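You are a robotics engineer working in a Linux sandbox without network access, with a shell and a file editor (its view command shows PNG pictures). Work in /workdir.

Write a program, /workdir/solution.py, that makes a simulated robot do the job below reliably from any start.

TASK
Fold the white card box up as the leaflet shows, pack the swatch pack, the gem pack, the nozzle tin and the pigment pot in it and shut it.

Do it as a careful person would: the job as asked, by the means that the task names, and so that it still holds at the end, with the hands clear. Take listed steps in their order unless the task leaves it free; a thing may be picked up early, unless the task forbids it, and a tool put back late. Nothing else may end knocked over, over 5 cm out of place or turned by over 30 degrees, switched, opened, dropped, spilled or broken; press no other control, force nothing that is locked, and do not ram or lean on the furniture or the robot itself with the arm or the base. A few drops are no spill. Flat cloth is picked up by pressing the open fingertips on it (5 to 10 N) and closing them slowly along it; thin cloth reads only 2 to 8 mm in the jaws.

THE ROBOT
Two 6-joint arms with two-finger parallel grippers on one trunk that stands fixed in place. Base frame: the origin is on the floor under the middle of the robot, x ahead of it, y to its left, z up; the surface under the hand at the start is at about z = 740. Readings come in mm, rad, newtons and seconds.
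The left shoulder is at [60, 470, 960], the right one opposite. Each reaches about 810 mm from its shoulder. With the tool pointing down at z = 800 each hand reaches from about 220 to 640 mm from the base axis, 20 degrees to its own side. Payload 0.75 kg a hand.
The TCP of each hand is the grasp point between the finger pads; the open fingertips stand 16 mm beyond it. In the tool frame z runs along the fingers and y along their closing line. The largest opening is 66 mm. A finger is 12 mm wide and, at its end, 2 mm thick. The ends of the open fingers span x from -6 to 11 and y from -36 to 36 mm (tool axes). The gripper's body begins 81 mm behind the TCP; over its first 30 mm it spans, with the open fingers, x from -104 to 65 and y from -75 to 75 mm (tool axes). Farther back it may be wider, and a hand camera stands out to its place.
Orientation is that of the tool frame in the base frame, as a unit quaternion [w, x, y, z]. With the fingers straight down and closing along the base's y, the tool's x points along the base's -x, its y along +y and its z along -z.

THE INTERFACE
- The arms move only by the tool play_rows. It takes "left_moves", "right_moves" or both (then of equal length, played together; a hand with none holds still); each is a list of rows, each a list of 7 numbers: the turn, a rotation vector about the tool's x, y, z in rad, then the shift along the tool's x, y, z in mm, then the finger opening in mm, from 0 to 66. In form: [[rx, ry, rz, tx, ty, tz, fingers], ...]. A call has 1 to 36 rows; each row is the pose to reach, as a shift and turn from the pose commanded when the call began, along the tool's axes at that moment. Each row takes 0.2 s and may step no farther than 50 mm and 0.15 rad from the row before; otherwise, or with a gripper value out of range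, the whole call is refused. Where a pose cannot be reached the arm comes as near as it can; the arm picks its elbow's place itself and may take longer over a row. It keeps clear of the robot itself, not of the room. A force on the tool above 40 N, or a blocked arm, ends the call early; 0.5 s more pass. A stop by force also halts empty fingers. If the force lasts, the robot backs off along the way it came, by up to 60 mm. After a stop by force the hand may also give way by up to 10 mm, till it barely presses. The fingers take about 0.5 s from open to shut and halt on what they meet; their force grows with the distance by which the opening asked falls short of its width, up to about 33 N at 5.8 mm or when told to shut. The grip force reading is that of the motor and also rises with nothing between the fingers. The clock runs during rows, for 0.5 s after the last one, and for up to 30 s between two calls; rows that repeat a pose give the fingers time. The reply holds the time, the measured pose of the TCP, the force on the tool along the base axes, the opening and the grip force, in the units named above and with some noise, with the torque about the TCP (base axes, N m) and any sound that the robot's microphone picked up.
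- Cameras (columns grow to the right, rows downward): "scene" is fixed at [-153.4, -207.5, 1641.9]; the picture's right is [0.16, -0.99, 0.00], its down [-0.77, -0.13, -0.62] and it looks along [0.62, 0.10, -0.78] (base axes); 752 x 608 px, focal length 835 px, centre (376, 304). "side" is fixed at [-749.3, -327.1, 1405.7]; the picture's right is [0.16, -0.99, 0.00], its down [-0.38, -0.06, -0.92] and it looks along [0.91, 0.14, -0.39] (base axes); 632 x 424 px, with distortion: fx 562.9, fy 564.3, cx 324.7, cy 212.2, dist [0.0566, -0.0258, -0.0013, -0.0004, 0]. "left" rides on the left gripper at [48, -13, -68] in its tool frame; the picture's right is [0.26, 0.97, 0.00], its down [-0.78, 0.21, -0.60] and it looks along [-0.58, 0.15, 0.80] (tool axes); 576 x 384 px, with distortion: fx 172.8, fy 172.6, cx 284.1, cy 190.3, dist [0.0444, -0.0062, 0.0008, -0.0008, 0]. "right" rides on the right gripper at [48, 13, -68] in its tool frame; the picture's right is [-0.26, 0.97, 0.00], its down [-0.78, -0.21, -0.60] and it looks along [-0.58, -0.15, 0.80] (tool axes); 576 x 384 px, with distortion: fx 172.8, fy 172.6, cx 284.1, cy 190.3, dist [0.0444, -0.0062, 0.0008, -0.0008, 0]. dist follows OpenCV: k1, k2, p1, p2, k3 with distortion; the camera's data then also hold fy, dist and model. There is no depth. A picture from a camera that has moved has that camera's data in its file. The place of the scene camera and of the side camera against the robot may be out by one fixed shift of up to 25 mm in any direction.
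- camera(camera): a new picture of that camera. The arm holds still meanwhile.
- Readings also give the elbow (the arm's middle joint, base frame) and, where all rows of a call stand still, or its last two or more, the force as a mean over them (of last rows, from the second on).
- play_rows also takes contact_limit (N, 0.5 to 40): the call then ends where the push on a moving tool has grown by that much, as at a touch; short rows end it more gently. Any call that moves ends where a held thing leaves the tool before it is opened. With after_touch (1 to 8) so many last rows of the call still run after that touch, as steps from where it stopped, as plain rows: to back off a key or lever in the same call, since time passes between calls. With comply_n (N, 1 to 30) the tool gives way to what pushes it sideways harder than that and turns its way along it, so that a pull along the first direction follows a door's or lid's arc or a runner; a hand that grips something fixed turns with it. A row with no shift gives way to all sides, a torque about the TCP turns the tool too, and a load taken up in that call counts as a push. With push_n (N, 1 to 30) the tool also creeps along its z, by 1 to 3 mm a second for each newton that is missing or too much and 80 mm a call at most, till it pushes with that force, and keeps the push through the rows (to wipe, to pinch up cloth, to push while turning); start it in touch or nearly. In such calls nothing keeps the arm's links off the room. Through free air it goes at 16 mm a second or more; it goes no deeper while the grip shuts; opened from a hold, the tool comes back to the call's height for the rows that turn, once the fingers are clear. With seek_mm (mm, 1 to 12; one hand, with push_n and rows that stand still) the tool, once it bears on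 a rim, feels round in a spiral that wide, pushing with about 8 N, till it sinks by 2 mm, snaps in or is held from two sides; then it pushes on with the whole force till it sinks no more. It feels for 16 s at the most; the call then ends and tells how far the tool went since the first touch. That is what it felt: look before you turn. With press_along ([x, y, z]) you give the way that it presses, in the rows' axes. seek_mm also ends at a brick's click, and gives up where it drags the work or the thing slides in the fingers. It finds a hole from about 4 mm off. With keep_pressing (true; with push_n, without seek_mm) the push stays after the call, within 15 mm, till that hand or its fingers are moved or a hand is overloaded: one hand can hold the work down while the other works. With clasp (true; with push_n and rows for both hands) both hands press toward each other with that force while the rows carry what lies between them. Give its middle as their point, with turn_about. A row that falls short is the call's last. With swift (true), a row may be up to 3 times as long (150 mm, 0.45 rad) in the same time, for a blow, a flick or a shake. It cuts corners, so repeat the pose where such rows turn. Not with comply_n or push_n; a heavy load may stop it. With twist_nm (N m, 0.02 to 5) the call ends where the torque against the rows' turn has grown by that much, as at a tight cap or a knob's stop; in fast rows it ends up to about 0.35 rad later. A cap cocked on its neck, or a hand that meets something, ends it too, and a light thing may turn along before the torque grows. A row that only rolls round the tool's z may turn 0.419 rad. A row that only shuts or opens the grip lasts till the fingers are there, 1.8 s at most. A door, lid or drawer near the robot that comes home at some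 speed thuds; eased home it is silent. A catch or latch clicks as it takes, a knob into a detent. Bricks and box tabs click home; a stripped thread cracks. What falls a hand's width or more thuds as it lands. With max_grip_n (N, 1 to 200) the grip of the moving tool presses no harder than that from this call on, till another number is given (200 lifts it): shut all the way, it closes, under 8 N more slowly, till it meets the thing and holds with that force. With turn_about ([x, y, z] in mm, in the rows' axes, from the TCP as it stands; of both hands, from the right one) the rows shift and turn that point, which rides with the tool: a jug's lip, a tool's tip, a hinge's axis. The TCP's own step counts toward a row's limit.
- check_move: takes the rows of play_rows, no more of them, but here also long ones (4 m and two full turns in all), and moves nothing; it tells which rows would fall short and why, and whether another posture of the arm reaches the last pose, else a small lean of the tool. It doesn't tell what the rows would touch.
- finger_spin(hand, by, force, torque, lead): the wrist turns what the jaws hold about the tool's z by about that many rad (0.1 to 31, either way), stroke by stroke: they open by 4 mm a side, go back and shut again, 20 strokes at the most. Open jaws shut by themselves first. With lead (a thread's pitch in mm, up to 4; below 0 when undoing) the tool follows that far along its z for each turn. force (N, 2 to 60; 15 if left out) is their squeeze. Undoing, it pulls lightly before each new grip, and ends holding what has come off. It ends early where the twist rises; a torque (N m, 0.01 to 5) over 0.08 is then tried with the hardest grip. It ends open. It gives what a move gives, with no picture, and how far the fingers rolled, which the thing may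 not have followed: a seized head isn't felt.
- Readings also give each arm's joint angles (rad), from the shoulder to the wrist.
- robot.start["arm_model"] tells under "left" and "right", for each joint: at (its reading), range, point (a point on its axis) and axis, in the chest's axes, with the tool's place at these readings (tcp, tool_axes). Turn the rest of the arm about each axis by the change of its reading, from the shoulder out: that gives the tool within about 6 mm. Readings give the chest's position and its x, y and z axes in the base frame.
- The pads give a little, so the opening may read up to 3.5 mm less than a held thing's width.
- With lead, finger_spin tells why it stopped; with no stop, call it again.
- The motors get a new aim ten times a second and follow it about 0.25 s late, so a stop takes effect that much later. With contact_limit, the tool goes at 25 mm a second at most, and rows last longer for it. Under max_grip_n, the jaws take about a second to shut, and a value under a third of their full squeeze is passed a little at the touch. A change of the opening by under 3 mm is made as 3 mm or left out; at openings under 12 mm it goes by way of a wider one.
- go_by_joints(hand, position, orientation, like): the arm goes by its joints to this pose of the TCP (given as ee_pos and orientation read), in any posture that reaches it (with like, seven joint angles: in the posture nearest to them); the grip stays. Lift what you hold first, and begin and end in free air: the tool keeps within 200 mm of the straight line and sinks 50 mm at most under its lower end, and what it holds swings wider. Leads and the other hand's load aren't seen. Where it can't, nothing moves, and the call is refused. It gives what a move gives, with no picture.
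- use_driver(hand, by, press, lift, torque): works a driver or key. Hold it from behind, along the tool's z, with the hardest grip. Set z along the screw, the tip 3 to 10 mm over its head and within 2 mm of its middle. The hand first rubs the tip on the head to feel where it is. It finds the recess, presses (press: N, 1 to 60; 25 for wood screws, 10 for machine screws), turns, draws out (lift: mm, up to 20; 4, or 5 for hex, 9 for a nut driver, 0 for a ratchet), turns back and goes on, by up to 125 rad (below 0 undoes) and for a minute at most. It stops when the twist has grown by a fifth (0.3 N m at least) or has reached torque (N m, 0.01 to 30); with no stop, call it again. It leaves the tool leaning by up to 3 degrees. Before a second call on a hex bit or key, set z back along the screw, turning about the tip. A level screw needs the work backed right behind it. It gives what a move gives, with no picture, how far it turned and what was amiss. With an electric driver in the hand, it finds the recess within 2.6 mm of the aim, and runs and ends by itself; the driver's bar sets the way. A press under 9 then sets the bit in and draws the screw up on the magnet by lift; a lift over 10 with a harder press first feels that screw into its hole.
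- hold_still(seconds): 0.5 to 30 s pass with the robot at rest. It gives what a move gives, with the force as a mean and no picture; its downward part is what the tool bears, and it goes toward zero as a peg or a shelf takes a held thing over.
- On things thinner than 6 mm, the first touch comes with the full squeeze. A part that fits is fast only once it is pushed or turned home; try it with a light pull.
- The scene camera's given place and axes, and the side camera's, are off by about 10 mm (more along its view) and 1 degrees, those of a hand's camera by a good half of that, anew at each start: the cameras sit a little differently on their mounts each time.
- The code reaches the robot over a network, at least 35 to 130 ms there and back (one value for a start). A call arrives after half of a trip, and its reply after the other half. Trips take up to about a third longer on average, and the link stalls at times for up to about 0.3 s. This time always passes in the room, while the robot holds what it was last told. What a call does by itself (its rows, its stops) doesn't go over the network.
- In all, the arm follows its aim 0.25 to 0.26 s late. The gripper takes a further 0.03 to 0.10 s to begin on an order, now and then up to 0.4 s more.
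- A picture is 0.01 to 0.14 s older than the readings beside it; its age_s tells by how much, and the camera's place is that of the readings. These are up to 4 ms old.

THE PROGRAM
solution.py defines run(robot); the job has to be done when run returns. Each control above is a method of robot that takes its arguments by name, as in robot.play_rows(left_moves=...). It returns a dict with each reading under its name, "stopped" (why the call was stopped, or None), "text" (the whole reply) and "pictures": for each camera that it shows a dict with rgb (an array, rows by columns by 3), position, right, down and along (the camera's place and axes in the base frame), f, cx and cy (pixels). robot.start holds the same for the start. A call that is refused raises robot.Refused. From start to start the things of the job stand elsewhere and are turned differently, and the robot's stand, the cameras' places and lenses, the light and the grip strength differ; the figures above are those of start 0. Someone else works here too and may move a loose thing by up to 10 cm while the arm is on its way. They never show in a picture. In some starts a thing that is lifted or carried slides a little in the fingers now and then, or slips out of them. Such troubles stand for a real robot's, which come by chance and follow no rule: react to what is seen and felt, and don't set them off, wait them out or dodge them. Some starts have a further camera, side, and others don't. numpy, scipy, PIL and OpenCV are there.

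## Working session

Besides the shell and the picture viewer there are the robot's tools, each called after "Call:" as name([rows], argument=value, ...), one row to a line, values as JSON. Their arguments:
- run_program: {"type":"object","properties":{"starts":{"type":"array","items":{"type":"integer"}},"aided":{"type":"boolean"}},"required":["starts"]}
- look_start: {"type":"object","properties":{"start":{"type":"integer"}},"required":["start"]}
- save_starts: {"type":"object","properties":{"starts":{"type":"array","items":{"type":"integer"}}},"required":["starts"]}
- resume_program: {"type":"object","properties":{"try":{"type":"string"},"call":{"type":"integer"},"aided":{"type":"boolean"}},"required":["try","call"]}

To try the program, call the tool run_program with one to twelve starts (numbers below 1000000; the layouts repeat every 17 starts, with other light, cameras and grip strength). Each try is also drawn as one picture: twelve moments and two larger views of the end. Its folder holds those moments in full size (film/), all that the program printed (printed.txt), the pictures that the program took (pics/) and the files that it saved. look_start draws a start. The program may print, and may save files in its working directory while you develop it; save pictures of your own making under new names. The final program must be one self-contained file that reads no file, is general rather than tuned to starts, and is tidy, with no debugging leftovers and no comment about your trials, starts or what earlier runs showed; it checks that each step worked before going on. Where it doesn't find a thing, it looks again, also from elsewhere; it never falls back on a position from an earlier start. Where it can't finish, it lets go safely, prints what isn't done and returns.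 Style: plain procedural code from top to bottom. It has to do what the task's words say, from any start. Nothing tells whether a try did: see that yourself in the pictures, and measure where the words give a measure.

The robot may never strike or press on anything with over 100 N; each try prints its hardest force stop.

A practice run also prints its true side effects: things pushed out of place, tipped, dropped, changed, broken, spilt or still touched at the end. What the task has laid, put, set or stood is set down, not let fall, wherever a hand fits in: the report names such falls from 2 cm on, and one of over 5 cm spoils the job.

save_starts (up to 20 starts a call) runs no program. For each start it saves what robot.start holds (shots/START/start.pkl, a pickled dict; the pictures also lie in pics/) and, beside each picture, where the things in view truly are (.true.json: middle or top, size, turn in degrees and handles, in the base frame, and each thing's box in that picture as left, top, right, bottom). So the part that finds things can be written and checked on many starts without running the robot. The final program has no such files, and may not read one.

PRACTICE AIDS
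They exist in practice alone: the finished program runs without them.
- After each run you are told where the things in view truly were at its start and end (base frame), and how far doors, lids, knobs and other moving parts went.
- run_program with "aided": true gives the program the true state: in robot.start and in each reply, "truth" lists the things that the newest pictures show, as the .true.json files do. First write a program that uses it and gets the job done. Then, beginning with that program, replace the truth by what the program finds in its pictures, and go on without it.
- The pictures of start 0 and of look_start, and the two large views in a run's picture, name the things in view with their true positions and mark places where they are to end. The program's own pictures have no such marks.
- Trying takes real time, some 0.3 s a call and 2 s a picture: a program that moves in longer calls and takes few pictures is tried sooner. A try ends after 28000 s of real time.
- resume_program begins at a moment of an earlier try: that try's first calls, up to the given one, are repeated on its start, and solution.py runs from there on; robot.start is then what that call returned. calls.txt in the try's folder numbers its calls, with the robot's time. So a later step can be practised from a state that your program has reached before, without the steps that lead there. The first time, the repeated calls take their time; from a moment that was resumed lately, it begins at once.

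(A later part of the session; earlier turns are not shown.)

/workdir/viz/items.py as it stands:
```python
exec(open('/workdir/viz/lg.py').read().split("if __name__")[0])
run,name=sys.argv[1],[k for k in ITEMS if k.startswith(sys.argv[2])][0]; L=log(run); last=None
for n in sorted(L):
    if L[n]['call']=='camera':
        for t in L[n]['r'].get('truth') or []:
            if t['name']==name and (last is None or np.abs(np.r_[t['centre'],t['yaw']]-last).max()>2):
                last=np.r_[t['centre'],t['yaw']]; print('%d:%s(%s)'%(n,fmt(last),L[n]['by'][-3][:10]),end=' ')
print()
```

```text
truly, at the start (base frame, mm): white card box middle [418.0, -43.0, 741.0], turned -179.0 degrees; swatch pack middle [376.0, 310.0, 750.0], turned -46.0 degrees; white card box inside top [418.0, -45.0, 743.0], turned -179.0 degrees; gem pack middle [572.0, 283.0, 750.0], turned 88.0 degrees; nozzle tin middle [460.0, 364.0, 750.0], turned -5.0 degrees; pigment pot middle [583.0, 115.0, 751.0], turned -2.0 degrees; white card box right side middle [305.0, -45.0, 741.0], turned to -0.0 degrees (shut 90.0, open 0.0); white card box right back ear middle [307.0, -148.0, 741.0], turned to 0.0 degrees (shut 90.0, open 0.0); white card box right front ear middle [304.0, 58.0, 741.0], turned to -0.0 degrees (shut 90.0, open 0.0); white card box back wall middle [420.0, -147.0, 741.0], turned to -0.0 degrees (shut 90.0, open 0.0); white card box front wall middle [417.0, 60.0, 741.0], turned to -0.0 degrees (shut 90.0, open 0.0); white card box wall top middle [416.0, 90.0, 741.0], turned to -0.0 degrees (shut 90.0, open 0.0); white card box inner wall middle [416.0, 119.0, 741.0], turned to -0.0 degrees (shut 90.0, open 0.0); white card box left side middle [531.0, -42.0, 741.0], turned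 to -0.0 degrees (shut 90.0, open 0.0); white card box right lid wing middle [319.0, -249.0, 741.0], turned to 0.0 degrees (shut 90.0, open 0.0); white card box left back ear middle [533.0, -144.0, 741.0], turned to 0.0 degrees (shut 90.0, open 0.0)
truly, at the end (base frame, mm): white card box middle [423.0, 10.0, 741.0], turned -176.0 degrees; swatch pack middle [392.0, -20.0, 753.0], turned 94.0 degrees; white card box inside top [423.0, 9.0, 743.0], turned -176.0 degrees; nozzle tin middle [453.0, 41.0, 753.0], turned 170.0 degrees; pigment pot middle [388.0, 44.0, 754.0], turned -51.0 degrees; white card box wall top middle [418.0, 84.0, 795.0], turned to 89.7 degrees (shut 90.0, open 0.0); white card box right front ear middle [361.0, 80.0, 768.0], turned to 89.6 degrees (shut 90.0, open 0.0); white card box front wall middle [418.0, 87.0, 768.0], turned to 89.5 degrees (shut 90.0, open 0.0); white card box inner wall middle [418.0, 80.0, 768.0], turned to 89.5 degrees (shut 90.0, open 0.0); white card box lid flap middle [419.0, 75.0, 771.0], turned to 86.8 degrees (shut 90.0, open 0.0); white card box right back ear middle [370.0, -67.0, 768.0], turned to 89.5 degrees (shut 90.0, open 0.0)
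truly, parts that move: white card box right side turns from 90 (shut) to 0 (open) degrees: -0 at the start, -0 to 137.4 on the way, 89.4 at the end; white card box right back ear turns from 90 (shut) to 0 (open) degrees: 0 at the start, -5.7 to 156.3 on the way, 89.5 at the end; white card box right front ear turns from 90 (shut) to 0 (open) degrees: -0 at the start, -5.8 to 154.8 on the way, 89.6 at the end; white card box back wall turns from 90 (shut) to 0 (open) degrees: -0 at the start, -0.2 to 90.5 on the way, 87.7 at the end; white card box front wall turns from 90 (shut) to 0 (open) degrees: -0 at the start, -0.1 to 96.6 on the way, 89.5 at the end; white card box wall top turns from 90 (shut) to 0 (open) degrees: -0 at the start, -0 to 91 on the way, 89.7 at the end; white card box inner wall turns from 90 (shut) to 0 (open) degrees: -0 at the start, -0.1 to 123.2 on the way, 89.5 at the end; white card box left side turns from 90 (shut) to 0 (open) degrees: -0 at the start, -0 to 143.7 on the way, 89.4 at the end
4 err 8,2,0 B+=78/90 bw=89/88 W+=78/90
== 8 call 865 t 1701

start 48: the program ran to its end; ended at 1626 s after 808 calls; force stops 0; side effects: none; picture: runs/078_start48/film.png
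truly, at the start (base frame, mm): white card box middle [342.0, -120.0, 741.0], turned 169.0 degrees; swatch pack middle [649.0, 262.0, 750.0], turned -148.0 degrees; white card box inside top [342.0, -121.0, 743.0], turned 169.0 degrees; gem pack middle [554.0, -161.0, 750.0], turned 10.0 degrees; nozzle tin middle [471.0, 156.0, 750.0], turned 85.0 degrees; pigment pot middle [513.0, 97.0, 751.0], turned 121.0 degrees; white card box right side middle [231.0, -98.0, 741.0], turned to -0.0 degrees (shut 90.0, open 0.0); white card box right back ear middle [212.0, -198.0, 741.0], turned to 0.0 degrees (shut 90.0, open 0.0); white card box right front ear middle [251.0, 3.0, 741.0], turned to -0.0 degrees (shut 90.0, open 0.0); white card box back wall middle [322.0, -221.0, 741.0], turned to -0.0 degrees (shut 90.0, open 0.0); white card box inner wall middle [374.0, 40.0, 741.0], turned to -0.0 degrees (shut 90.0, open 0.0); white card box front wall middle [362.0, -18.0, 741.0], turned to -0.0 degrees (shut 90.0, open 0.0); white card box wall top middle [368.0, 11.0, 741.0], turned to -0.0 degrees (shut 90.0, open 0.0); white card box right lid wing middle [202.0, -300.0, 741.0], turned to 0.0 degrees (shut 90.0, open 0.0); white card box left side middle [453.0, -142.0, 741.0], turned to -0.0 degrees (shut 90.0, open 0.0); white card box lid middle [303.0, -317.0, 741.0], turned to 0.0 degrees (shut 90.0, open 0.0)
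truly, at the end (base frame, mm): white card box middle [396.0, 14.0, 741.0], turned 179.0 degrees; swatch pack middle [362.0, -12.0, 753.0], turned 88.0 degrees; white card box inside top [396.0, 12.0, 743.0], turned 179.0 degrees; gem pack middle [427.0, -20.0, 753.0], turned 89.0 degrees; nozzle tin middle [429.0, 43.0, 753.0], turned 123.0 degrees; pigment pot middle [364.0, 49.0, 754.0], turned 43.0 degrees; box leaflet middle [544.0, -399.0, 873.0], turned -137.0 degrees; white card box wall top middle [398.0, 88.0, 795.0], turned to 89.9 degrees (shut 90.0, open 0.0); white card box right front ear middle [340.0, 89.0, 768.0], turned to 89.6 degrees (shut 90.0, open 0.0); white card box front wall middle [398.0, 91.0, 768.0], turned to 89.5 degrees (shut 90.0, open 0.0); white card box inner wall middle [398.0, 84.0, 768.0], turned to 89.4 degrees (shut 90.0, open 0.0); white card box lid flap middle [398.0, 79.0, 769.0], turned to 86.2 degrees (shut 90.0, open 0.0); white card box right back ear middle [338.0, -58.0, 768.0], turned to 89.5 degrees (shut 90.0, open 0.0)
truly, parts that move: white card box right side turns from 90 (shut) to 0 (open) degrees: -0 at the start, -0 to 138.6 on the way, 89.5 at the end; white card box right back ear turns from 90 (shut) to 0 (open) degrees: 0 at the start, -8 to 152 on the way, 89.5 at the end; white card box right front ear turns from 90 (shut) to 0 (open) degrees: -0 at the start, -8 to 146.6 on the way, 89.6 at the end; white card box back wall turns from 90 (shut) to 0 (open) degrees: -0 at the start, -0.2 to 90.5 on the way, 87.6 at the end; white card box inner wall turns from 90 (shut) to 0 (open) degrees: -0 at the start, -0 to 123.9 on the way, 89.4 at the end; white card box front wall turns from 90 (shut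) to 0 (open) degrees: -0 at the start, -0.1 to 94.9 on the way, 89.5 at the end; white card box wall top turns from 90 (shut) to 0 (open) degrees: -0 at the start, -0 to 90.8 on the way, 89.9 at the end; white card box right lid wing turns from 90 (shut) to 0 (open) degrees: 0 at the start, 0 to 154 on the way, 88.4 at the end
id=82/94 W+=100/88 W-=85/89 flap=78/86
== 8 call 807 t 1623

start 49: the program ran to its end; ended at 1513 s after 732 calls; force stops 0; side effects: none; picture: runs/078_start49/film.png
truly, at the start (base frame, mm): white card box middle [344.0, -46.0, 741.0], turned 159.0 degrees; swatch pack middle [460.0, 326.0, 750.0], turned 59.0 degrees; white card box inside top [344.0, -48.0, 743.0], turned 159.0 degrees; gem pack middle [286.0, 392.0, 750.0], turned 149.0 degrees; nozzle tin middle [339.0, 286.0, 750.0], turned -130.0 degrees; pigment pot middle [245.0, 239.0, 751.0], turned -39.0 degrees; white card box right side middle [239.0, -6.0, 741.0], turned to -0.0 degrees (shut 90.0, open 0.0); white card box right front ear middle [275.0, 90.0, 741.0], turned to -0.0 degrees (shut 90.0, open 0.0); white card box front wall middle [381.0, 50.0, 741.0], turned to -0.0 degrees (shut 90.0, open 0.0); white card box wall top middle [392.0, 78.0, 741.0], turned to -0.0 degrees (shut 90.0, open 0.0); white card box inner wall middle [402.0, 106.0, 741.0], turned to -0.0 degrees (shut 90.0, open 0.0); white card box right back ear middle [202.0, -102.0, 741.0], turned to 0.0 degrees (shut 90.0, open 0.0); white card box back wall middle [308.0, -143.0, 741.0], turned to -0.0 degrees (shut 90.0, open 0.0); white card box left side middle [450.0, -87.0, 741.0], turned to -0.0 degrees (shut 90.0, open 0.0); white card box left front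 ear middle [487.0, 9.0, 741.0], turned to -0.0 degrees (shut 90.0, open 0.0); white card box left back ear middle [414.0, -182.0, 741.0], turned to 0.0 degrees (shut 90.0, open 0.0)
truly, at the end (base frame, mm): white card box middle [362.0, 5.0, 741.0], turned -173.0 degrees; swatch pack middle [332.0, -28.0, 753.0], turned -83.0 degrees; white card box inside top [362.0, 3.0, 743.0], turned -173.0 degrees; gem pack middle [397.0, -26.0, 753.0], turned -82.0 degrees; nozzle tin middle [391.0, 35.0, 753.0], turned 65.0 degrees; pigment pot middle [326.0, 36.0, 754.0], turned -116.0 degrees; white card box wall top middle [352.0, 78.0, 794.0], turned to 92.2 degrees (shut 90.0, open 0.0); white card box front wall middle [352.0, 81.0, 768.0], turned to 89.5 degrees (shut 90.0, open 0.0); white card box inner wall middle [353.0, 74.0, 768.0], turned to 87.0 degrees (shut 90.0, open 0.0); white card box lid flap middle [353.0, 70.0, 771.0], turned to 86.9 degrees (shut 90.0, open 0.0); white card box left front ear middle [409.0, 85.0, 768.0], turned to 89.6 degrees (shut 90.0, open 0.0); white card box right front ear middle [295.0, 70.0, 768.0], turned to 89.6 degrees (shut 90.0, open 0.0); white card box right back ear middle [314.0, -75.0, 768.0], turned to 89.5 degrees (shut 90.0, open 0.0); white card box back wall middle [372.0, -72.0, 768.0], turned to 87.6 degrees (shut 90.0, open 0.0)
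truly, parts that move: white card box right side turns from 90 (shut) to 0 (open) degrees: -0 at the start, -0 to 141 on the way, 89.6 at the end; white card box right front ear turns from 90 (shut) to 0 (open) degrees: -0 at the start, -13.3 to 157.1 on the way, 89.6 at the end; white card box front wall turns from 90 (shut) to 0 (open) degrees: -0 at the start, -0.1 to 91.2 on the way, 89.5 at the end; white card box wall top turns from 90 (shut) to 0 (open) degrees: -0 at the start, -0 to 93.6 on the way, 92.2 at the end; white card box inner wall turns from 90 (shut) to 0 (open) degrees: -0 at the start, -0 to 126.4 on the way, 87 at the end; white card box right back ear turns from 90 (shut) to 0 (open) degrees: 0 at the start, -13.2 to 158.7 on the way, 89.5 at the end; white card box back wall turns from 90 (shut) to 0 (open) degrees: -0 at the start, -0.1 to 90.5 on the way, 87.6 at the end; white card box left side turns from 90 (shut) to 0 (open) degrees: -0 at the start, -0 to 139.5 on the way, 89.6 at the end
0 B-=78/90 top=86/92 in=93/87 bw=89/88
== 8 call 731 t 1509

start 50: the program ran to its end; ended at 1485 s after 752 calls; force stops 1, the hardest at 40 N; side effects: none; picture: runs/078_start50/film.png
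truly, at the start (base frame, mm): white card box middle [436.0, -70.0, 741.0], turned 174.0 degrees; swatch pack middle [414.0, 391.0, 750.0], turned -36.0 degrees; white card box inside top [435.0, -71.0, 743.0], turned 174.0 degrees; gem pack middle [484.0, 255.0, 750.0], turned 94.0 degrees; nozzle tin middle [304.0, 198.0, 750.0], turned -73.0 degrees; pigment pot middle [379.0, 287.0, 751.0], turned 8.0 degrees; white card box right side middle [323.0, -59.0, 741.0], turned to -0.0 degrees (shut 90.0, open 0.0); white card box right front ear middle [333.0, 43.0, 741.0], turned to -0.0 degrees (shut 90.0, open 0.0); white card box right back ear middle [313.0, -161.0, 741.0], turned to 0.0 degrees (shut 90.0, open 0.0); white card box front wall middle [446.0, 33.0, 741.0], turned to -0.0 degrees (shut 90.0, open 0.0); white card box wall top middle [448.0, 63.0, 741.0], turned to -0.0 degrees (shut 90.0, open 0.0); white card box inner wall middle [451.0, 92.0, 741.0], turned to -0.0 degrees (shut 90.0, open 0.0); white card box back wall middle [426.0, -172.0, 741.0], turned to -0.0 degrees (shut 90.0, open 0.0); white card box right lid wing middle [314.0, -263.0, 741.0], turned to 0.0 degrees (shut 90.0, open 0.0); white card box left side middle [548.0, -81.0, 741.0], turned to -0.0 degrees (shut 90.0, open 0.0); white card box left front ear middle [558.0, 22.0, 741.0], turned to -0.0 degrees (shut 90.0, open 0.0)
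truly, at the end (base frame, mm): white card box middle [400.0, -11.0, 741.0], turned 177.0 degrees; swatch pack middle [366.0, -41.0, 753.0], turned 88.0 degrees; white card box inside top [400.0, -13.0, 743.0], turned 177.0 degrees; gem pack middle [430.0, -47.0, 753.0], turned -94.0 degrees; nozzle tin middle [432.0, 16.0, 753.0], turned 6.0 degrees; pigment pot middle [371.0, 23.0, 754.0], turned 112.0 degrees; white card box right back ear middle [340.0, -82.0, 768.0], turned to 89.5 degrees (shut 90.0, open 0.0); white card box back wall middle [397.0, -88.0, 768.0], turned to 87.7 degrees (shut 90.0, open 0.0); white card box wall top middle [404.0, 63.0, 795.0], turned to 89.8 degrees (shut 90.0, open 0.0); white card box right front ear middle [346.0, 65.0, 768.0], turned to 89.6 degrees (shut 90.0, open 0.0)
truly, parts that move: white card box right side turns from 90 (shut) to 0 (open) degrees: -0 at the start, -0 to 138.6 on the way, 89.3 at the end; white card box right front ear turns from 90 (shut) to 0 (open) degrees: -0 at the start, -8.2 to 155.9 on the way, 89.6 at the end; white card box right back ear turns from 90 (shut) to 0 (open) degrees: 0 at the start, -8.2 to 157.9 on the way, 89.5 at the end; white card box front wall turns from 90 (shut) to 0 (open) degrees: -0 at the start, -0.1 to 93.2 on the way, 89.5 at the end; white card box wall top turns from 90 (shut) to 0 (open) degrees: -0 at the start, -0.1 to 91.2 on the way, 89.8 at the end; white card box inner wall turns from 90 (shut) to 0 (open) degrees: -0 at the start, -0.2 to 123.5 on the way, 89.4 at the end; white card box back wall turns from 90 (shut) to 0 (open) degrees: -0 at the start, -0.1 to 90.5 on the way, 87.7 at the end; white card box right lid wing turns from 90 (shut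) to 0 (open) degrees: 0 at the start, 0 to 149.9 on the way, 88 at the end
B-=73/90 bw=100/88 lid=79/93 W+=101/88
== 8 call 751 t 1483

start 52: the program ran to its end; ended at 2007 s after 1015 calls; force stops 2, the hardest at 41 N; side effects: none; picture: runs/078_start52/film.png
truly, at the start (base frame, mm): white card box middle [295.0, -124.0, 741.0], turned 122.0 degrees; swatch pack middle [549.0, 33.0, 750.0], turned -81.0 degrees; white card box inside top [294.0, -125.0, 743.0], turned 122.0 degrees; gem pack middle [694.0, 204.0, 750.0], turned -44.0 degrees; nozzle tin middle [624.0, 91.0, 750.0], turned 75.0 degrees; pigment pot middle [484.0, 101.0, 751.0], turned -91.0 degrees; white card box front wall middle [383.0, -69.0, 741.0], turned to -0.0 degrees (shut 90.0, open 0.0); white card box wall top middle [408.0, -53.0, 741.0], turned to -0.0 degrees (shut 90.0, open 0.0); white card box left side middle [356.0, -220.0, 741.0], turned to -0.0 degrees (shut 90.0, open 0.0); white card box inner wall middle [433.0, -38.0, 741.0], turned to -0.0 degrees (shut 90.0, open 0.0); white card box left front ear middle [442.0, -165.0, 741.0], turned to -0.0 degrees (shut 90.0, open 0.0); white card box right side middle [235.0, -28.0, 741.0], turned to -0.0 degrees (shut 90.0, open 0.0); white card box right front ear middle [322.0, 26.0, 741.0], turned to -0.0 degrees (shut 90.0, open 0.0); white card box back wall middle [208.0, -179.0, 741.0], turned to -0.0 degrees (shut 90.0, open 0.0); white card box left back ear middle [269.0, -274.0, 741.0], turned to 0.0 degrees (shut 90.0, open 0.0); white card box right back ear middle [148.0, -83.0, 741.0], turned to 0.0 degrees (shut 90.0, open 0.0)
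truly, at the end (base frame, mm): white card box middle [412.0, 25.0, 741.0], turned 170.0 degrees; swatch pack middle [373.0, 3.0, 753.0], turned -99.0 degrees; white card box inside top [411.0, 24.0, 743.0], turned 170.0 degrees; gem pack middle [436.0, -12.0, 753.0], turned -99.0 degrees; nozzle tin middle [447.0, 49.0, 753.0], turned -33.0 degrees; pigment pot middle [383.0, 66.0, 754.0], turned -83.0 degrees; box leaflet middle [564.0, -345.0, 873.0], turned -142.0 degrees; white card box wall top middle [424.0, 98.0, 794.0], turned to 90.7 degrees (shut 90.0, open 0.0); white card box right front ear middle [367.0, 107.0, 768.0], turned to 89.6 degrees (shut 90.0, open 0.0); white card box front wall middle [424.0, 101.0, 768.0], turned to 89.5 degrees (shut 90.0, open 0.0); white card box inner wall middle [423.0, 94.0, 768.0], turned to 88.5 degrees (shut 90.0, open 0.0); white card box lid flap middle [422.0, 90.0, 769.0], turned to 87.5 degrees (shut 90.0, open 0.0)
truly, parts that move: white card box front wall turns from 90 (shut) to 0 (open) degrees: -0 at the start, -0.1 to 96.2 on the way, 89.5 at the end; white card box wall top turns from 90 (shut) to 0 (open) degrees: -0 at the start, -0.1 to 90.8 on the way, 90.7 at the end; white card box left side turns from 90 (shut) to 0 (open) degrees: -0 at the start, -0 to 142.7 on the way, 89.4 at the end; white card box inner wall turns from 90 (shut) to 0 (open) degrees: -0 at the start, -0.1 to 120.4 on the way, 88.5 at the end; white card box left front ear turns from 90 (shut) to 0 (open) degrees: -0 at the start, -13.2 to 161.8 on the way, 89.6 at the end; white card box right side turns from 90 (shut) to 0 (open) degrees: -0 at the start, -0 to 139.3 on the way, 89.4 at the end; white card box right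 front ear turns from 90 (shut) to 0 (open) degrees: -0 at the start, -9.5 to 156.7 on the way, 89.6 at the end; white card box back wall turns from 90 (shut) to 0 (open) degrees: -0 at the start, -0.2 to 90.5 on the way, 88.9 at the end
in=93/88 W+=83/88 W-=99/95 flap=75/88
== 8 call 1014 t 2004

start 53: the program ran to its end; ended at 1489 s after 767 calls; force stops 0; side effects: none; picture: runs/078_start53/film.png
truly, at the start (base frame, mm): white card box middle [333.0, -16.0, 741.0], turned -174.0 degrees; swatch pack middle [479.0, 303.0, 750.0], turned 127.0 degrees; white card box inside top [334.0, -17.0, 743.0], turned -174.0 degrees; gem pack middle [392.0, 244.0, 750.0], turned 106.0 degrees; nozzle tin middle [434.0, 425.0, 750.0], turned 4.0 degrees; pigment pot middle [266.0, 395.0, 751.0], turned -124.0 degrees; white card box front wall middle [324.0, 87.0, 741.0], turned to -0.0 degrees (shut 90.0, open 0.0); white card box left side middle [446.0, -5.0, 741.0], turned to -0.0 degrees (shut 90.0, open 0.0); white card box wall top middle [321.0, 117.0, 741.0], turned to -0.0 degrees (shut 90.0, open 0.0); white card box left front ear middle [436.0, 97.0, 741.0], turned to -0.0 degrees (shut 90.0, open 0.0); white card box back wall middle [343.0, -118.0, 741.0], turned to -0.0 degrees (shut 90.0, open 0.0); white card box inner wall middle [318.0, 146.0, 741.0], turned to -0.0 degrees (shut 90.0, open 0.0); white card box right side middle [221.0, -26.0, 741.0], turned to -0.0 degrees (shut 90.0, open 0.0); white card box right front ear middle [211.0, 76.0, 741.0], turned to -0.0 degrees (shut 90.0, open 0.0); white card box left back ear middle [456.0, -107.0, 741.0], turned to 0.0 degrees (shut 90.0, open 0.0); white card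 box right back ear middle [231.0, -128.0, 741.0], turned to 0.0 degrees (shut 90.0, open 0.0)
truly, at the end (base frame, mm): white card box middle [419.0, 0.0, 741.0], turned -168.0 degrees; swatch pack middle [393.0, -36.0, 753.0], turned 102.0 degrees; white card box inside top [420.0, -2.0, 743.0], turned -168.0 degrees; gem pack middle [460.0, -29.0, 753.0], turned 102.0 degrees; nozzle tin middle [443.0, 36.0, 753.0], turned 91.0 degrees; pigment pot middle [382.0, 25.0, 754.0], turned -18.0 degrees; white card box wall top middle [404.0, 72.0, 794.0], turned to 92.7 degrees (shut 90.0, open 0.0); white card box right back ear middle [379.0, -84.0, 768.0], turned to 89.5 degrees (shut 90.0, open 0.0); white card box front wall middle [403.0, 75.0, 768.0], turned to 89.5 degrees (shut 90.0, open 0.0); white card box right front ear middle [348.0, 59.0, 768.0], turned to 89.6 degrees (shut 90.0, open 0.0); white card box inner wall middle [405.0, 68.0, 768.0], turned to 86.6 degrees (shut 90.0, open 0.0); white card box lid flap middle [406.0, 64.0, 770.0], turned to 86.5 degrees (shut 90.0, open 0.0)
truly, parts that move: white card box front wall turns from 90 (shut) to 0 (open) degrees: -0 at the start, -0.1 to 90.9 on the way, 89.5 at the end; white card box left side turns from 90 (shut) to 0 (open) degrees: -0 at the start, -0 to 142.5 on the way, 89.7 at the end; white card box wall top turns from 90 (shut) to 0 (open) degrees: -0 at the start, -0 to 94 on the way, 92.7 at the end; white card box left front ear turns from 90 (shut) to 0 (open) degrees: -0 at the start, -12.7 to 161.1 on the way, 89.6 at the end; white card box back wall turns from 90 (shut) to 0 (open) degrees: -0 at the start, -0.4 to 90.5 on the way, 87.4 at the end; white card box inner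 wall turns from 90 (shut) to 0 (open) degrees: -0 at the start, -0 to 127.8 on the way, 86.6 at the end; white card box right side turns from 90 (shut) to 0 (open) degrees: -0 at the start, -0 to 144.6 on the way, 89.7 at the end; white card box right front ear turns from 90 (shut) to 0 (open) degrees: -0 at the start, -22.7 to 152.7 on the way, 89.6 at the end
n=93/87 lid=90/93 W+=102/88 flap=76/86
== 8 call 766 t 1486

start 54: the program ran to its end; ended at 1617 s after 801 calls; force stops 0; side effects: none; picture: runs/078_start54/film.png
truly, at the start (base frame, mm): white card box middle [378.0, -55.0, 741.0], turned 147.0 degrees; swatch pack middle [516.0, 157.0, 750.0], turned 5.0 degrees; white card box inside top [377.0, -57.0, 743.0], turned 147.0 degrees; gem pack middle [369.0, 270.0, 750.0], turned 121.0 degrees; nozzle tin middle [338.0, 360.0, 750.0], turned 124.0 degrees; pigment pot middle [506.0, 283.0, 751.0], turned -110.0 degrees; white card box right side middle [282.0, 5.0, 741.0], turned to -0.0 degrees (shut 90.0, open 0.0); white card box front wall middle [433.0, 32.0, 741.0], turned to -0.0 degrees (shut 90.0, open 0.0); white card box right front ear middle [338.0, 92.0, 741.0], turned to -0.0 degrees (shut 90.0, open 0.0); white card box wall top middle [449.0, 57.0, 741.0], turned to -0.0 degrees (shut 90.0, open 0.0); white card box back wall middle [322.0, -143.0, 741.0], turned to -0.0 degrees (shut 90.0, open 0.0); white card box right back ear middle [227.0, -81.0, 741.0], turned to 0.0 degrees (shut 90.0, open 0.0); white card box inner wall middle [465.0, 82.0, 741.0], turned to -0.0 degrees (shut 90.0, open 0.0); white card box left side middle [473.0, -116.0, 741.0], turned to -0.0 degrees (shut 90.0, open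 0.0); white card box left front ear middle [528.0, -30.0, 741.0], turned to -0.0 degrees (shut 90.0, open 0.0); white card box left back ear middle [418.0, -203.0, 741.0], turned to 0.0 degrees (shut 90.0, open 0.0)
truly, at the end (base frame, mm): white card box middle [395.0, -3.0, 741.0], turned 175.0 degrees; swatch pack middle [360.0, -29.0, 753.0], turned 84.0 degrees; white card box inside top [395.0, -5.0, 743.0], turned 175.0 degrees; gem pack middle [426.0, -40.0, 753.0], turned -95.0 degrees; nozzle tin middle [430.0, 24.0, 753.0], turned -149.0 degrees; pigment pot middle [366.0, 33.0, 754.0], turned -131.0 degrees; white card box wall top middle [401.0, 70.0, 795.0], turned to 89.1 degrees (shut 90.0, open 0.0); white card box back wall middle [389.0, -81.0, 768.0], turned to 87.7 degrees (shut 90.0, open 0.0); white card box right back ear middle [332.0, -72.0, 768.0], turned to 89.5 degrees (shut 90.0, open 0.0); white card box right front ear middle [344.0, 75.0, 768.0], turned to 89.6 degrees (shut 90.0, open 0.0); white card box front wall middle [401.0, 73.0, 768.0], turned to 89.5 degrees (shut 90.0, open 0.0); white card box left back ear middle [446.0, -81.0, 768.0], turned to 89.5 degrees (shut 90.0, open 0.0)
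truly, parts that move: white card box right side turns from 90 (shut) to 0 (open) degrees: -0 at the start, -0 to 143.4 on the way, 89.5 at the end; white card box front wall turns from 90 (shut) to 0 (open) degrees: -0 at the start, -0.1 to 93 on the way, 89.5 at the end; white card box right front ear turns from 90 (shut) to 0 (open) degrees: -0 at the start, -18.9 to 156.9 on the way, 89.6 at the end; white card box wall top turns from 90 (shut) to 0 (open) degrees: -0 at the start, -0 to 90.5 on the way, 89.1 at the end; white card box back wall turns from 90 (shut) to 0 (open) degrees: -0 at the start, -0.3 to 90.5 on the way, 87.7 at the end; white card box right back ear turns from 90 (shut) to 0 (open) degrees: 0 at the start, -18.9 to 154.1 on the way, 89.5 at the end; white card box inner wall turns from 90 (shut) to 0 (open) degrees: -0 at the start, -0 to 125.5 on the way, 90.1 at the end; white card box left side turns from 90 (shut) to 0 (open) degrees: -0 at the start, -0 to 142.6 on the way, 89.5 at the end
B-=85/90 lid=86/94 W+=84/90 flap=79/86
== 8 call 800 t 1615

start 55: the program ran to its end; ended at 1862 s after 918 calls; force stops 0; side effects: none; picture: runs/078_start55/film.png
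truly, at the start (base frame, mm): white card box middle [304.0, -179.0, 741.0], turned 167.0 degrees; swatch pack middle [544.0, -46.0, 750.0], turned -107.0 degrees; white card box inside top [304.0, -181.0, 743.0], turned 167.0 degrees; gem pack middle [692.0, 160.0, 750.0], turned -146.0 degrees; nozzle tin middle [382.0, 65.0, 750.0], turned -130.0 degrees; pigment pot middle [536.0, 91.0, 751.0], turned 39.0 degrees; white card box left side middle [414.0, -205.0, 741.0], turned to -0.0 degrees (shut 90.0, open 0.0); white card box inner wall middle [341.0, -21.0, 741.0], turned to -0.0 degrees (shut 90.0, open 0.0); white card box left back ear middle [391.0, -304.0, 741.0], turned to 0.0 degrees (shut 90.0, open 0.0); white card box back wall middle [281.0, -280.0, 741.0], turned to -0.0 degrees (shut 90.0, open 0.0); white card box wall top middle [334.0, -49.0, 741.0], turned to -0.0 degrees (shut 90.0, open 0.0); white card box left front ear middle [437.0, -105.0, 741.0], turned to -0.0 degrees (shut 90.0, open 0.0); white card box front wall middle [327.0, -79.0, 741.0], turned to -0.0 degrees (shut 90.0, open 0.0); white card box right front ear middle [217.0, -54.0, 741.0], turned to -0.0 degrees (shut 90.0, open 0.0); white card box right side middle [194.0, -154.0, 741.0], turned to 0.0 degrees (shut 90.0, open 0.0); white card box left lid wing middle [358.0, -401.0, 741.0], turned to 0.0 degrees (shut 90.0, open 0.0)
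truly, at the end (base frame, mm): white card box middle [412.0, -18.0, 741.0], turned 180.0 degrees; swatch pack middle [380.0, -49.0, 753.0], turned 90.0 degrees; white card box inside top [412.0, -19.0, 743.0], turned 180.0 degrees; gem pack middle [446.0, -55.0, 753.0], turned 91.0 degrees; nozzle tin middle [443.0, 8.0, 753.0], turned -128.0 degrees; pigment pot middle [381.0, 15.0, 754.0], turned 3.0 degrees; box leaflet middle [579.0, -480.0, 873.0], turned -134.0 degrees; white card box right back ear middle [354.0, -91.0, 768.0], turned to 89.5 degrees (shut 90.0, open 0.0); white card box back wall middle [412.0, -95.0, 768.0], turned to 87.7 degrees (shut 90.0, open 0.0); white card box wall top middle [412.0, 56.0, 794.0], turned to 91.5 degrees (shut 90.0, open 0.0); white card box left back ear middle [469.0, -91.0, 768.0], turned to 89.5 degrees (shut 90.0, open 0.0)
truly, parts that move: white card box left side turns from 90 (shut) to 0 (open) degrees: -0 at the start, -0 to 141.1 on the way, 89.5 at the end; white card box inner wall turns from 90 (shut) to 0 (open) degrees: -0 at the start, -0.4 to 121.1 on the way, 87.7 at the end; white card box left back ear turns from 90 (shut) to 0 (open) degrees: 0 at the start, -13.2 to 163.5 on the way, 89.5 at the end; white card box back wall turns from 90 (shut) to 0 (open) degrees: -0 at the start, -0.1 to 90.5 on the way, 87.7 at the end; white card box wall top turns from 90 (shut) to 0 (open) degrees: -0 at the start, -0 to 92.9 on the way, 91.5 at the end; white card box left front ear turns from 90 (shut) to 0 (open) degrees: -0 at the start, -13.2 to 163.7 on the way, 89.6 at the end; white card box front wall turns from 90 (shut) to 0 (open) degrees: -0 at the start, -0.1 to 94.8 on the way, 89.5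 at the end; white card box right front ear turns from 90 (shut) to 0 (open) degrees: -0 at the start, -4.9 to 153.6 on the way, 89.6 at the end
op=86/92 in=93/88 lid=88/94 flap=76/86
== 8 call 917 t 1859

start 56: the program ran to its end; ended at 1723 s after 897 calls; force stops 0; side effects: none; picture: runs/078_start56/film.png
truly, at the start (base frame, mm): white card box middle [487.0, -49.0, 741.0], turned -165.0 degrees; swatch pack middle [616.0, 344.0, 750.0], turned 20.0 degrees; white card box inside top [487.0, -51.0, 743.0], turned -165.0 degrees; gem pack middle [427.0, 211.0, 750.0], turned -109.0 degrees; nozzle tin middle [299.0, 229.0, 750.0], turned -21.0 degrees; pigment pot middle [395.0, 324.0, 751.0], turned -162.0 degrees; white card box right side middle [378.0, -79.0, 741.0], turned to -0.0 degrees (shut 90.0, open 0.0); white card box right front ear middle [351.0, 20.0, 741.0], turned to -0.0 degrees (shut 90.0, open 0.0); white card box inner wall middle [445.0, 108.0, 741.0], turned to -0.0 degrees (shut 90.0, open 0.0); white card box wall top middle [452.0, 79.0, 741.0], turned to -0.0 degrees (shut 90.0, open 0.0); white card box right back ear middle [404.0, -178.0, 741.0], turned to 0.0 degrees (shut 90.0, open 0.0); white card box front wall middle [460.0, 50.0, 741.0], turned to -0.0 degrees (shut 90.0, open 0.0); white card box left front ear middle [569.0, 79.0, 741.0], turned to -0.0 degrees (shut 90.0, open 0.0); white card box back wall middle [514.0, -149.0, 741.0], turned to -0.0 degrees (shut 90.0, open 0.0); white card box right lid wing middle [441.0, -273.0, 741.0], turned to 0.0 degrees (shut 90.0, open 0.0)
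truly, at the end (base frame, mm): white card box middle [405.0, 4.0, 741.0], turned 178.0 degrees; swatch pack middle [371.0, -22.0, 753.0], turned -92.0 degrees; white card box inside top [405.0, 2.0, 743.0], turned 178.0 degrees; gem pack middle [435.0, -30.0, 753.0], turned -92.0 degrees; nozzle tin middle [438.0, 33.0, 753.0], turned 73.0 degrees; pigment pot middle [374.0, 39.0, 754.0], turned -58.0 degrees; white card box wall top middle [408.0, 78.0, 795.0], turned to 89.5 degrees (shut 90.0, open 0.0); white card box right front ear middle [351.0, 80.0, 768.0], turned to 89.6 degrees (shut 90.0, open 0.0); white card box front wall middle [408.0, 81.0, 768.0], turned to 89.5 degrees (shut 90.0, open 0.0); white card box inner wall middle [408.0, 74.0, 768.0], turned to 89.7 degrees (shut 90.0, open 0.0); white card box right back ear middle [345.0, -67.0, 768.0], turned to 89.5 degrees (shut 90.0, open 0.0); white card box lid flap middle [408.0, 69.0, 772.0], turned to 87.1 degrees (shut 90.0, open 0.0)
truly, parts that move: white card box right side turns from 90 (shut) to 0 (open) degrees: -0 at the start, -0 to 139.6 on the way, 89.3 at the end; white card box right front ear turns from 90 (shut) to 0 (open) degrees: -0 at the start, -10.3 to 159.9 on the way, 89.6 at the end; white card box inner wall turns from 90 (shut) to 0 (open) degrees: -0 at the start, -0 to 120.3 on the way, 89.7 at the end; white card box wall top turns from 90 (shut) to 0 (open) degrees: -0 at the start, -0 to 90.6 on the way, 89.5 at the end; white card box right back ear turns from 90 (shut) to 0 (open) degrees: 0 at the start, -10.2 to 153.5 on the way, 89.5 at the end; white card box front wall turns from 90 (shut) to 0 (open) degrees: -0 at the start, -0.1 to 95.8 on the way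, 89.5 at the end; white card box left front ear turns from 90 (shut) to 0 (open) degrees: -0 at the start, -9.6 to 161.3 on the way, 89.6 at the end; white card box back wall turns from 90 (shut) to 0 (open) degrees: -0 at the start, -0.4 to 90.5 on the way, 87.6 at the end
 B+=80/90 bw=89/88 W-=97/88 flap=73/87
== 8 call 896 t 1719
```

```bash
cd /workdir; ./out.sh 078_start44 78 | cut -c1-1800; ./out.sh 078_start45 5 | cut -c1-2200; for k in swa gem noz pig; do python3 viz/items.py 078_start44 $k; echo; done
```

```text
##### 078_start44
S2@33 [33] slide_leg  [33] carry_item swatch pack hover l ['7,1:0'] to 572,230,740 [50] carry_item gem pack hover l ['7,2:0'] to 500,158,740 [66] carry_item pigment pot hover r ['5,2'] to 572,-226,740 -> 367,-91,24  [95] slide_leg  [95] carry_item gem pack hover l ['7,2:0'] to 572,230,740 !! the box is not where it was -> 368,-93,24  [132] slide_leg -> 418,-28,68  [152] slide_leg -> 418,-28,78 
 res 0.4,1.4,1.6,1.2,1.3,2.2,1.3,1.0,1.2,1.3,0.4,0.8,1.1,1.3,1.3,1.3,1.0,1.0 z740.7
S5@401 [401] raise_front  [401] nip_up in 1 32 -> 414,-20,78 -> n2 416,-17,78 top=-3/1 in=17 [443] lay_over S- 93 -> n2 428,-15,79 S-=77 fw=56/50 top=-6/1 [459] lay_over S- 93 -> n2 427,-13,79 S-=79 B-=80 top=-5/1 [476] lock_front  !! the inner wall does not go down past the ears -> n2 429,-13,79 top=-1/4 in=43/40 [500] lock_front  #528 click -> 433,-15,79 S+=89 S-=89 top=85 in=94
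S7@694 [694] carry_item swatch pack [697] seek_item swatch pack [697] overview  [714] seek_item swatch pack [714] overview hover l ['6,-3:0'] to 397,-26,744 -> 435,-7,78 -> n2 435,-6,78  [749] carry_item gem pack [752] seek_item gem pack [752] overview  [767] seek_item gem pack [767] overview hover r ['16,12:2'] to 459,-44,744 -> 434,-6,78 B-=84/81 [798] carry_item nozzle tin hover r ['7,1'] to 473,19,744 -> 437,-6,77 -> n2 436,-7,77 [823] carry_item pigment pot hover r ['7,2'] to 413,35,744 -> 436,-7,77 
S8@841 [841] shut_lid -> n2 438,-4,77 B+=85/90 B-=86/90 bw=88 lid=103/91 flap=102/89 [888] press_lid -> n2 439,-3,77 B+=83/89 B-=83/89 W+=81/88 flap=77/87
##### 078_start45
S3@143 [143] nip_up S+ 3 -> n2 396,5,93 S+=57 [173] lay_over S+ 155 -> n2 401,3,93 S+=78 [190] lay_over S+ 160 -> n2 408,0,92 S+=84 [208] nip_up S- 3 [208] slide_leg -> 394,5,94  !! the jaws have lost the edge of the left side -> n2 396,7,94 S-=6 [247] nip_up S- 3 -> n2 395,6,95 S-=60 [279] lay_over S- 155 -> n2 389,6,96 S-=80
S5@382 [382] raise_front  [382] nip_up in 1 32 -> 394,3,95 -> n2 395,6,95 in=14 [427] lay_over S+ 93 -> n2 400,8,95 S+=84 fw=52 top=-3/1 [445] lay_over S- 93 -> n2 391,6,96 S-=78 F-=75 fw=41/21 [462] lay_over S- 93 -> n2 383,3,97 S-=80 [480] lock_front ##490 !! row 4 (left hand): FORCE 47 N -> n2 383,4,96 fw=22/18 top=-8/1 [503] lock_front ##514 !! row 4 (left hand): FORCE 43 N -> n2 382,4,96 fw=28/22 top=-6/1 [527] lock_front ##537 !! row 4 (left hand): FORCE 40 N -> n2 384,4,96 S+=80 fw=32/26 top=-8/1 [550] lock_front ##565 !! row 5 (left hand): FORCE 45 N -> n2 386,5,96 F-=90 fw=49 top=7 in=54
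FAIL Stuck('the front wall does not lock') fold_front:1960 < steps:2077 < harness:2096
4:448,64,750,-82(g) 52:563,229,750,65(g) 736:389,-30,823,-102(carry_item) 745:389,-31,753,-102(g) 791:449,-60,827,-107(carry_item) 798:452,-54,772,-102(g) 885:454,-44,768,-102(g) 

4:567,3,750,135(g) 69:493,157,750,-125(g) 113:562,229,770,-116(press) 736:390,-29,843,77(carry_item) 745:390,-30,773,77(g) 791:449,-58,847,73(carry_item) 798:460,-15,768,78(g) 885:463,-2,769,78(g) 

4:646,-244,750,-113(g) 811:466,20,824,-57(carry_item) 819:471,24,764,-46(g) 885:474,34,767,-31(g) 901:475,36,767,-25(g) 

4:484,-5,751,-135(g) 85:567,-227,751,161(press) 833:406,34,826,144(carry_item) 840:405,35,754,144(g) 885:405,40,754,144(g) 
```

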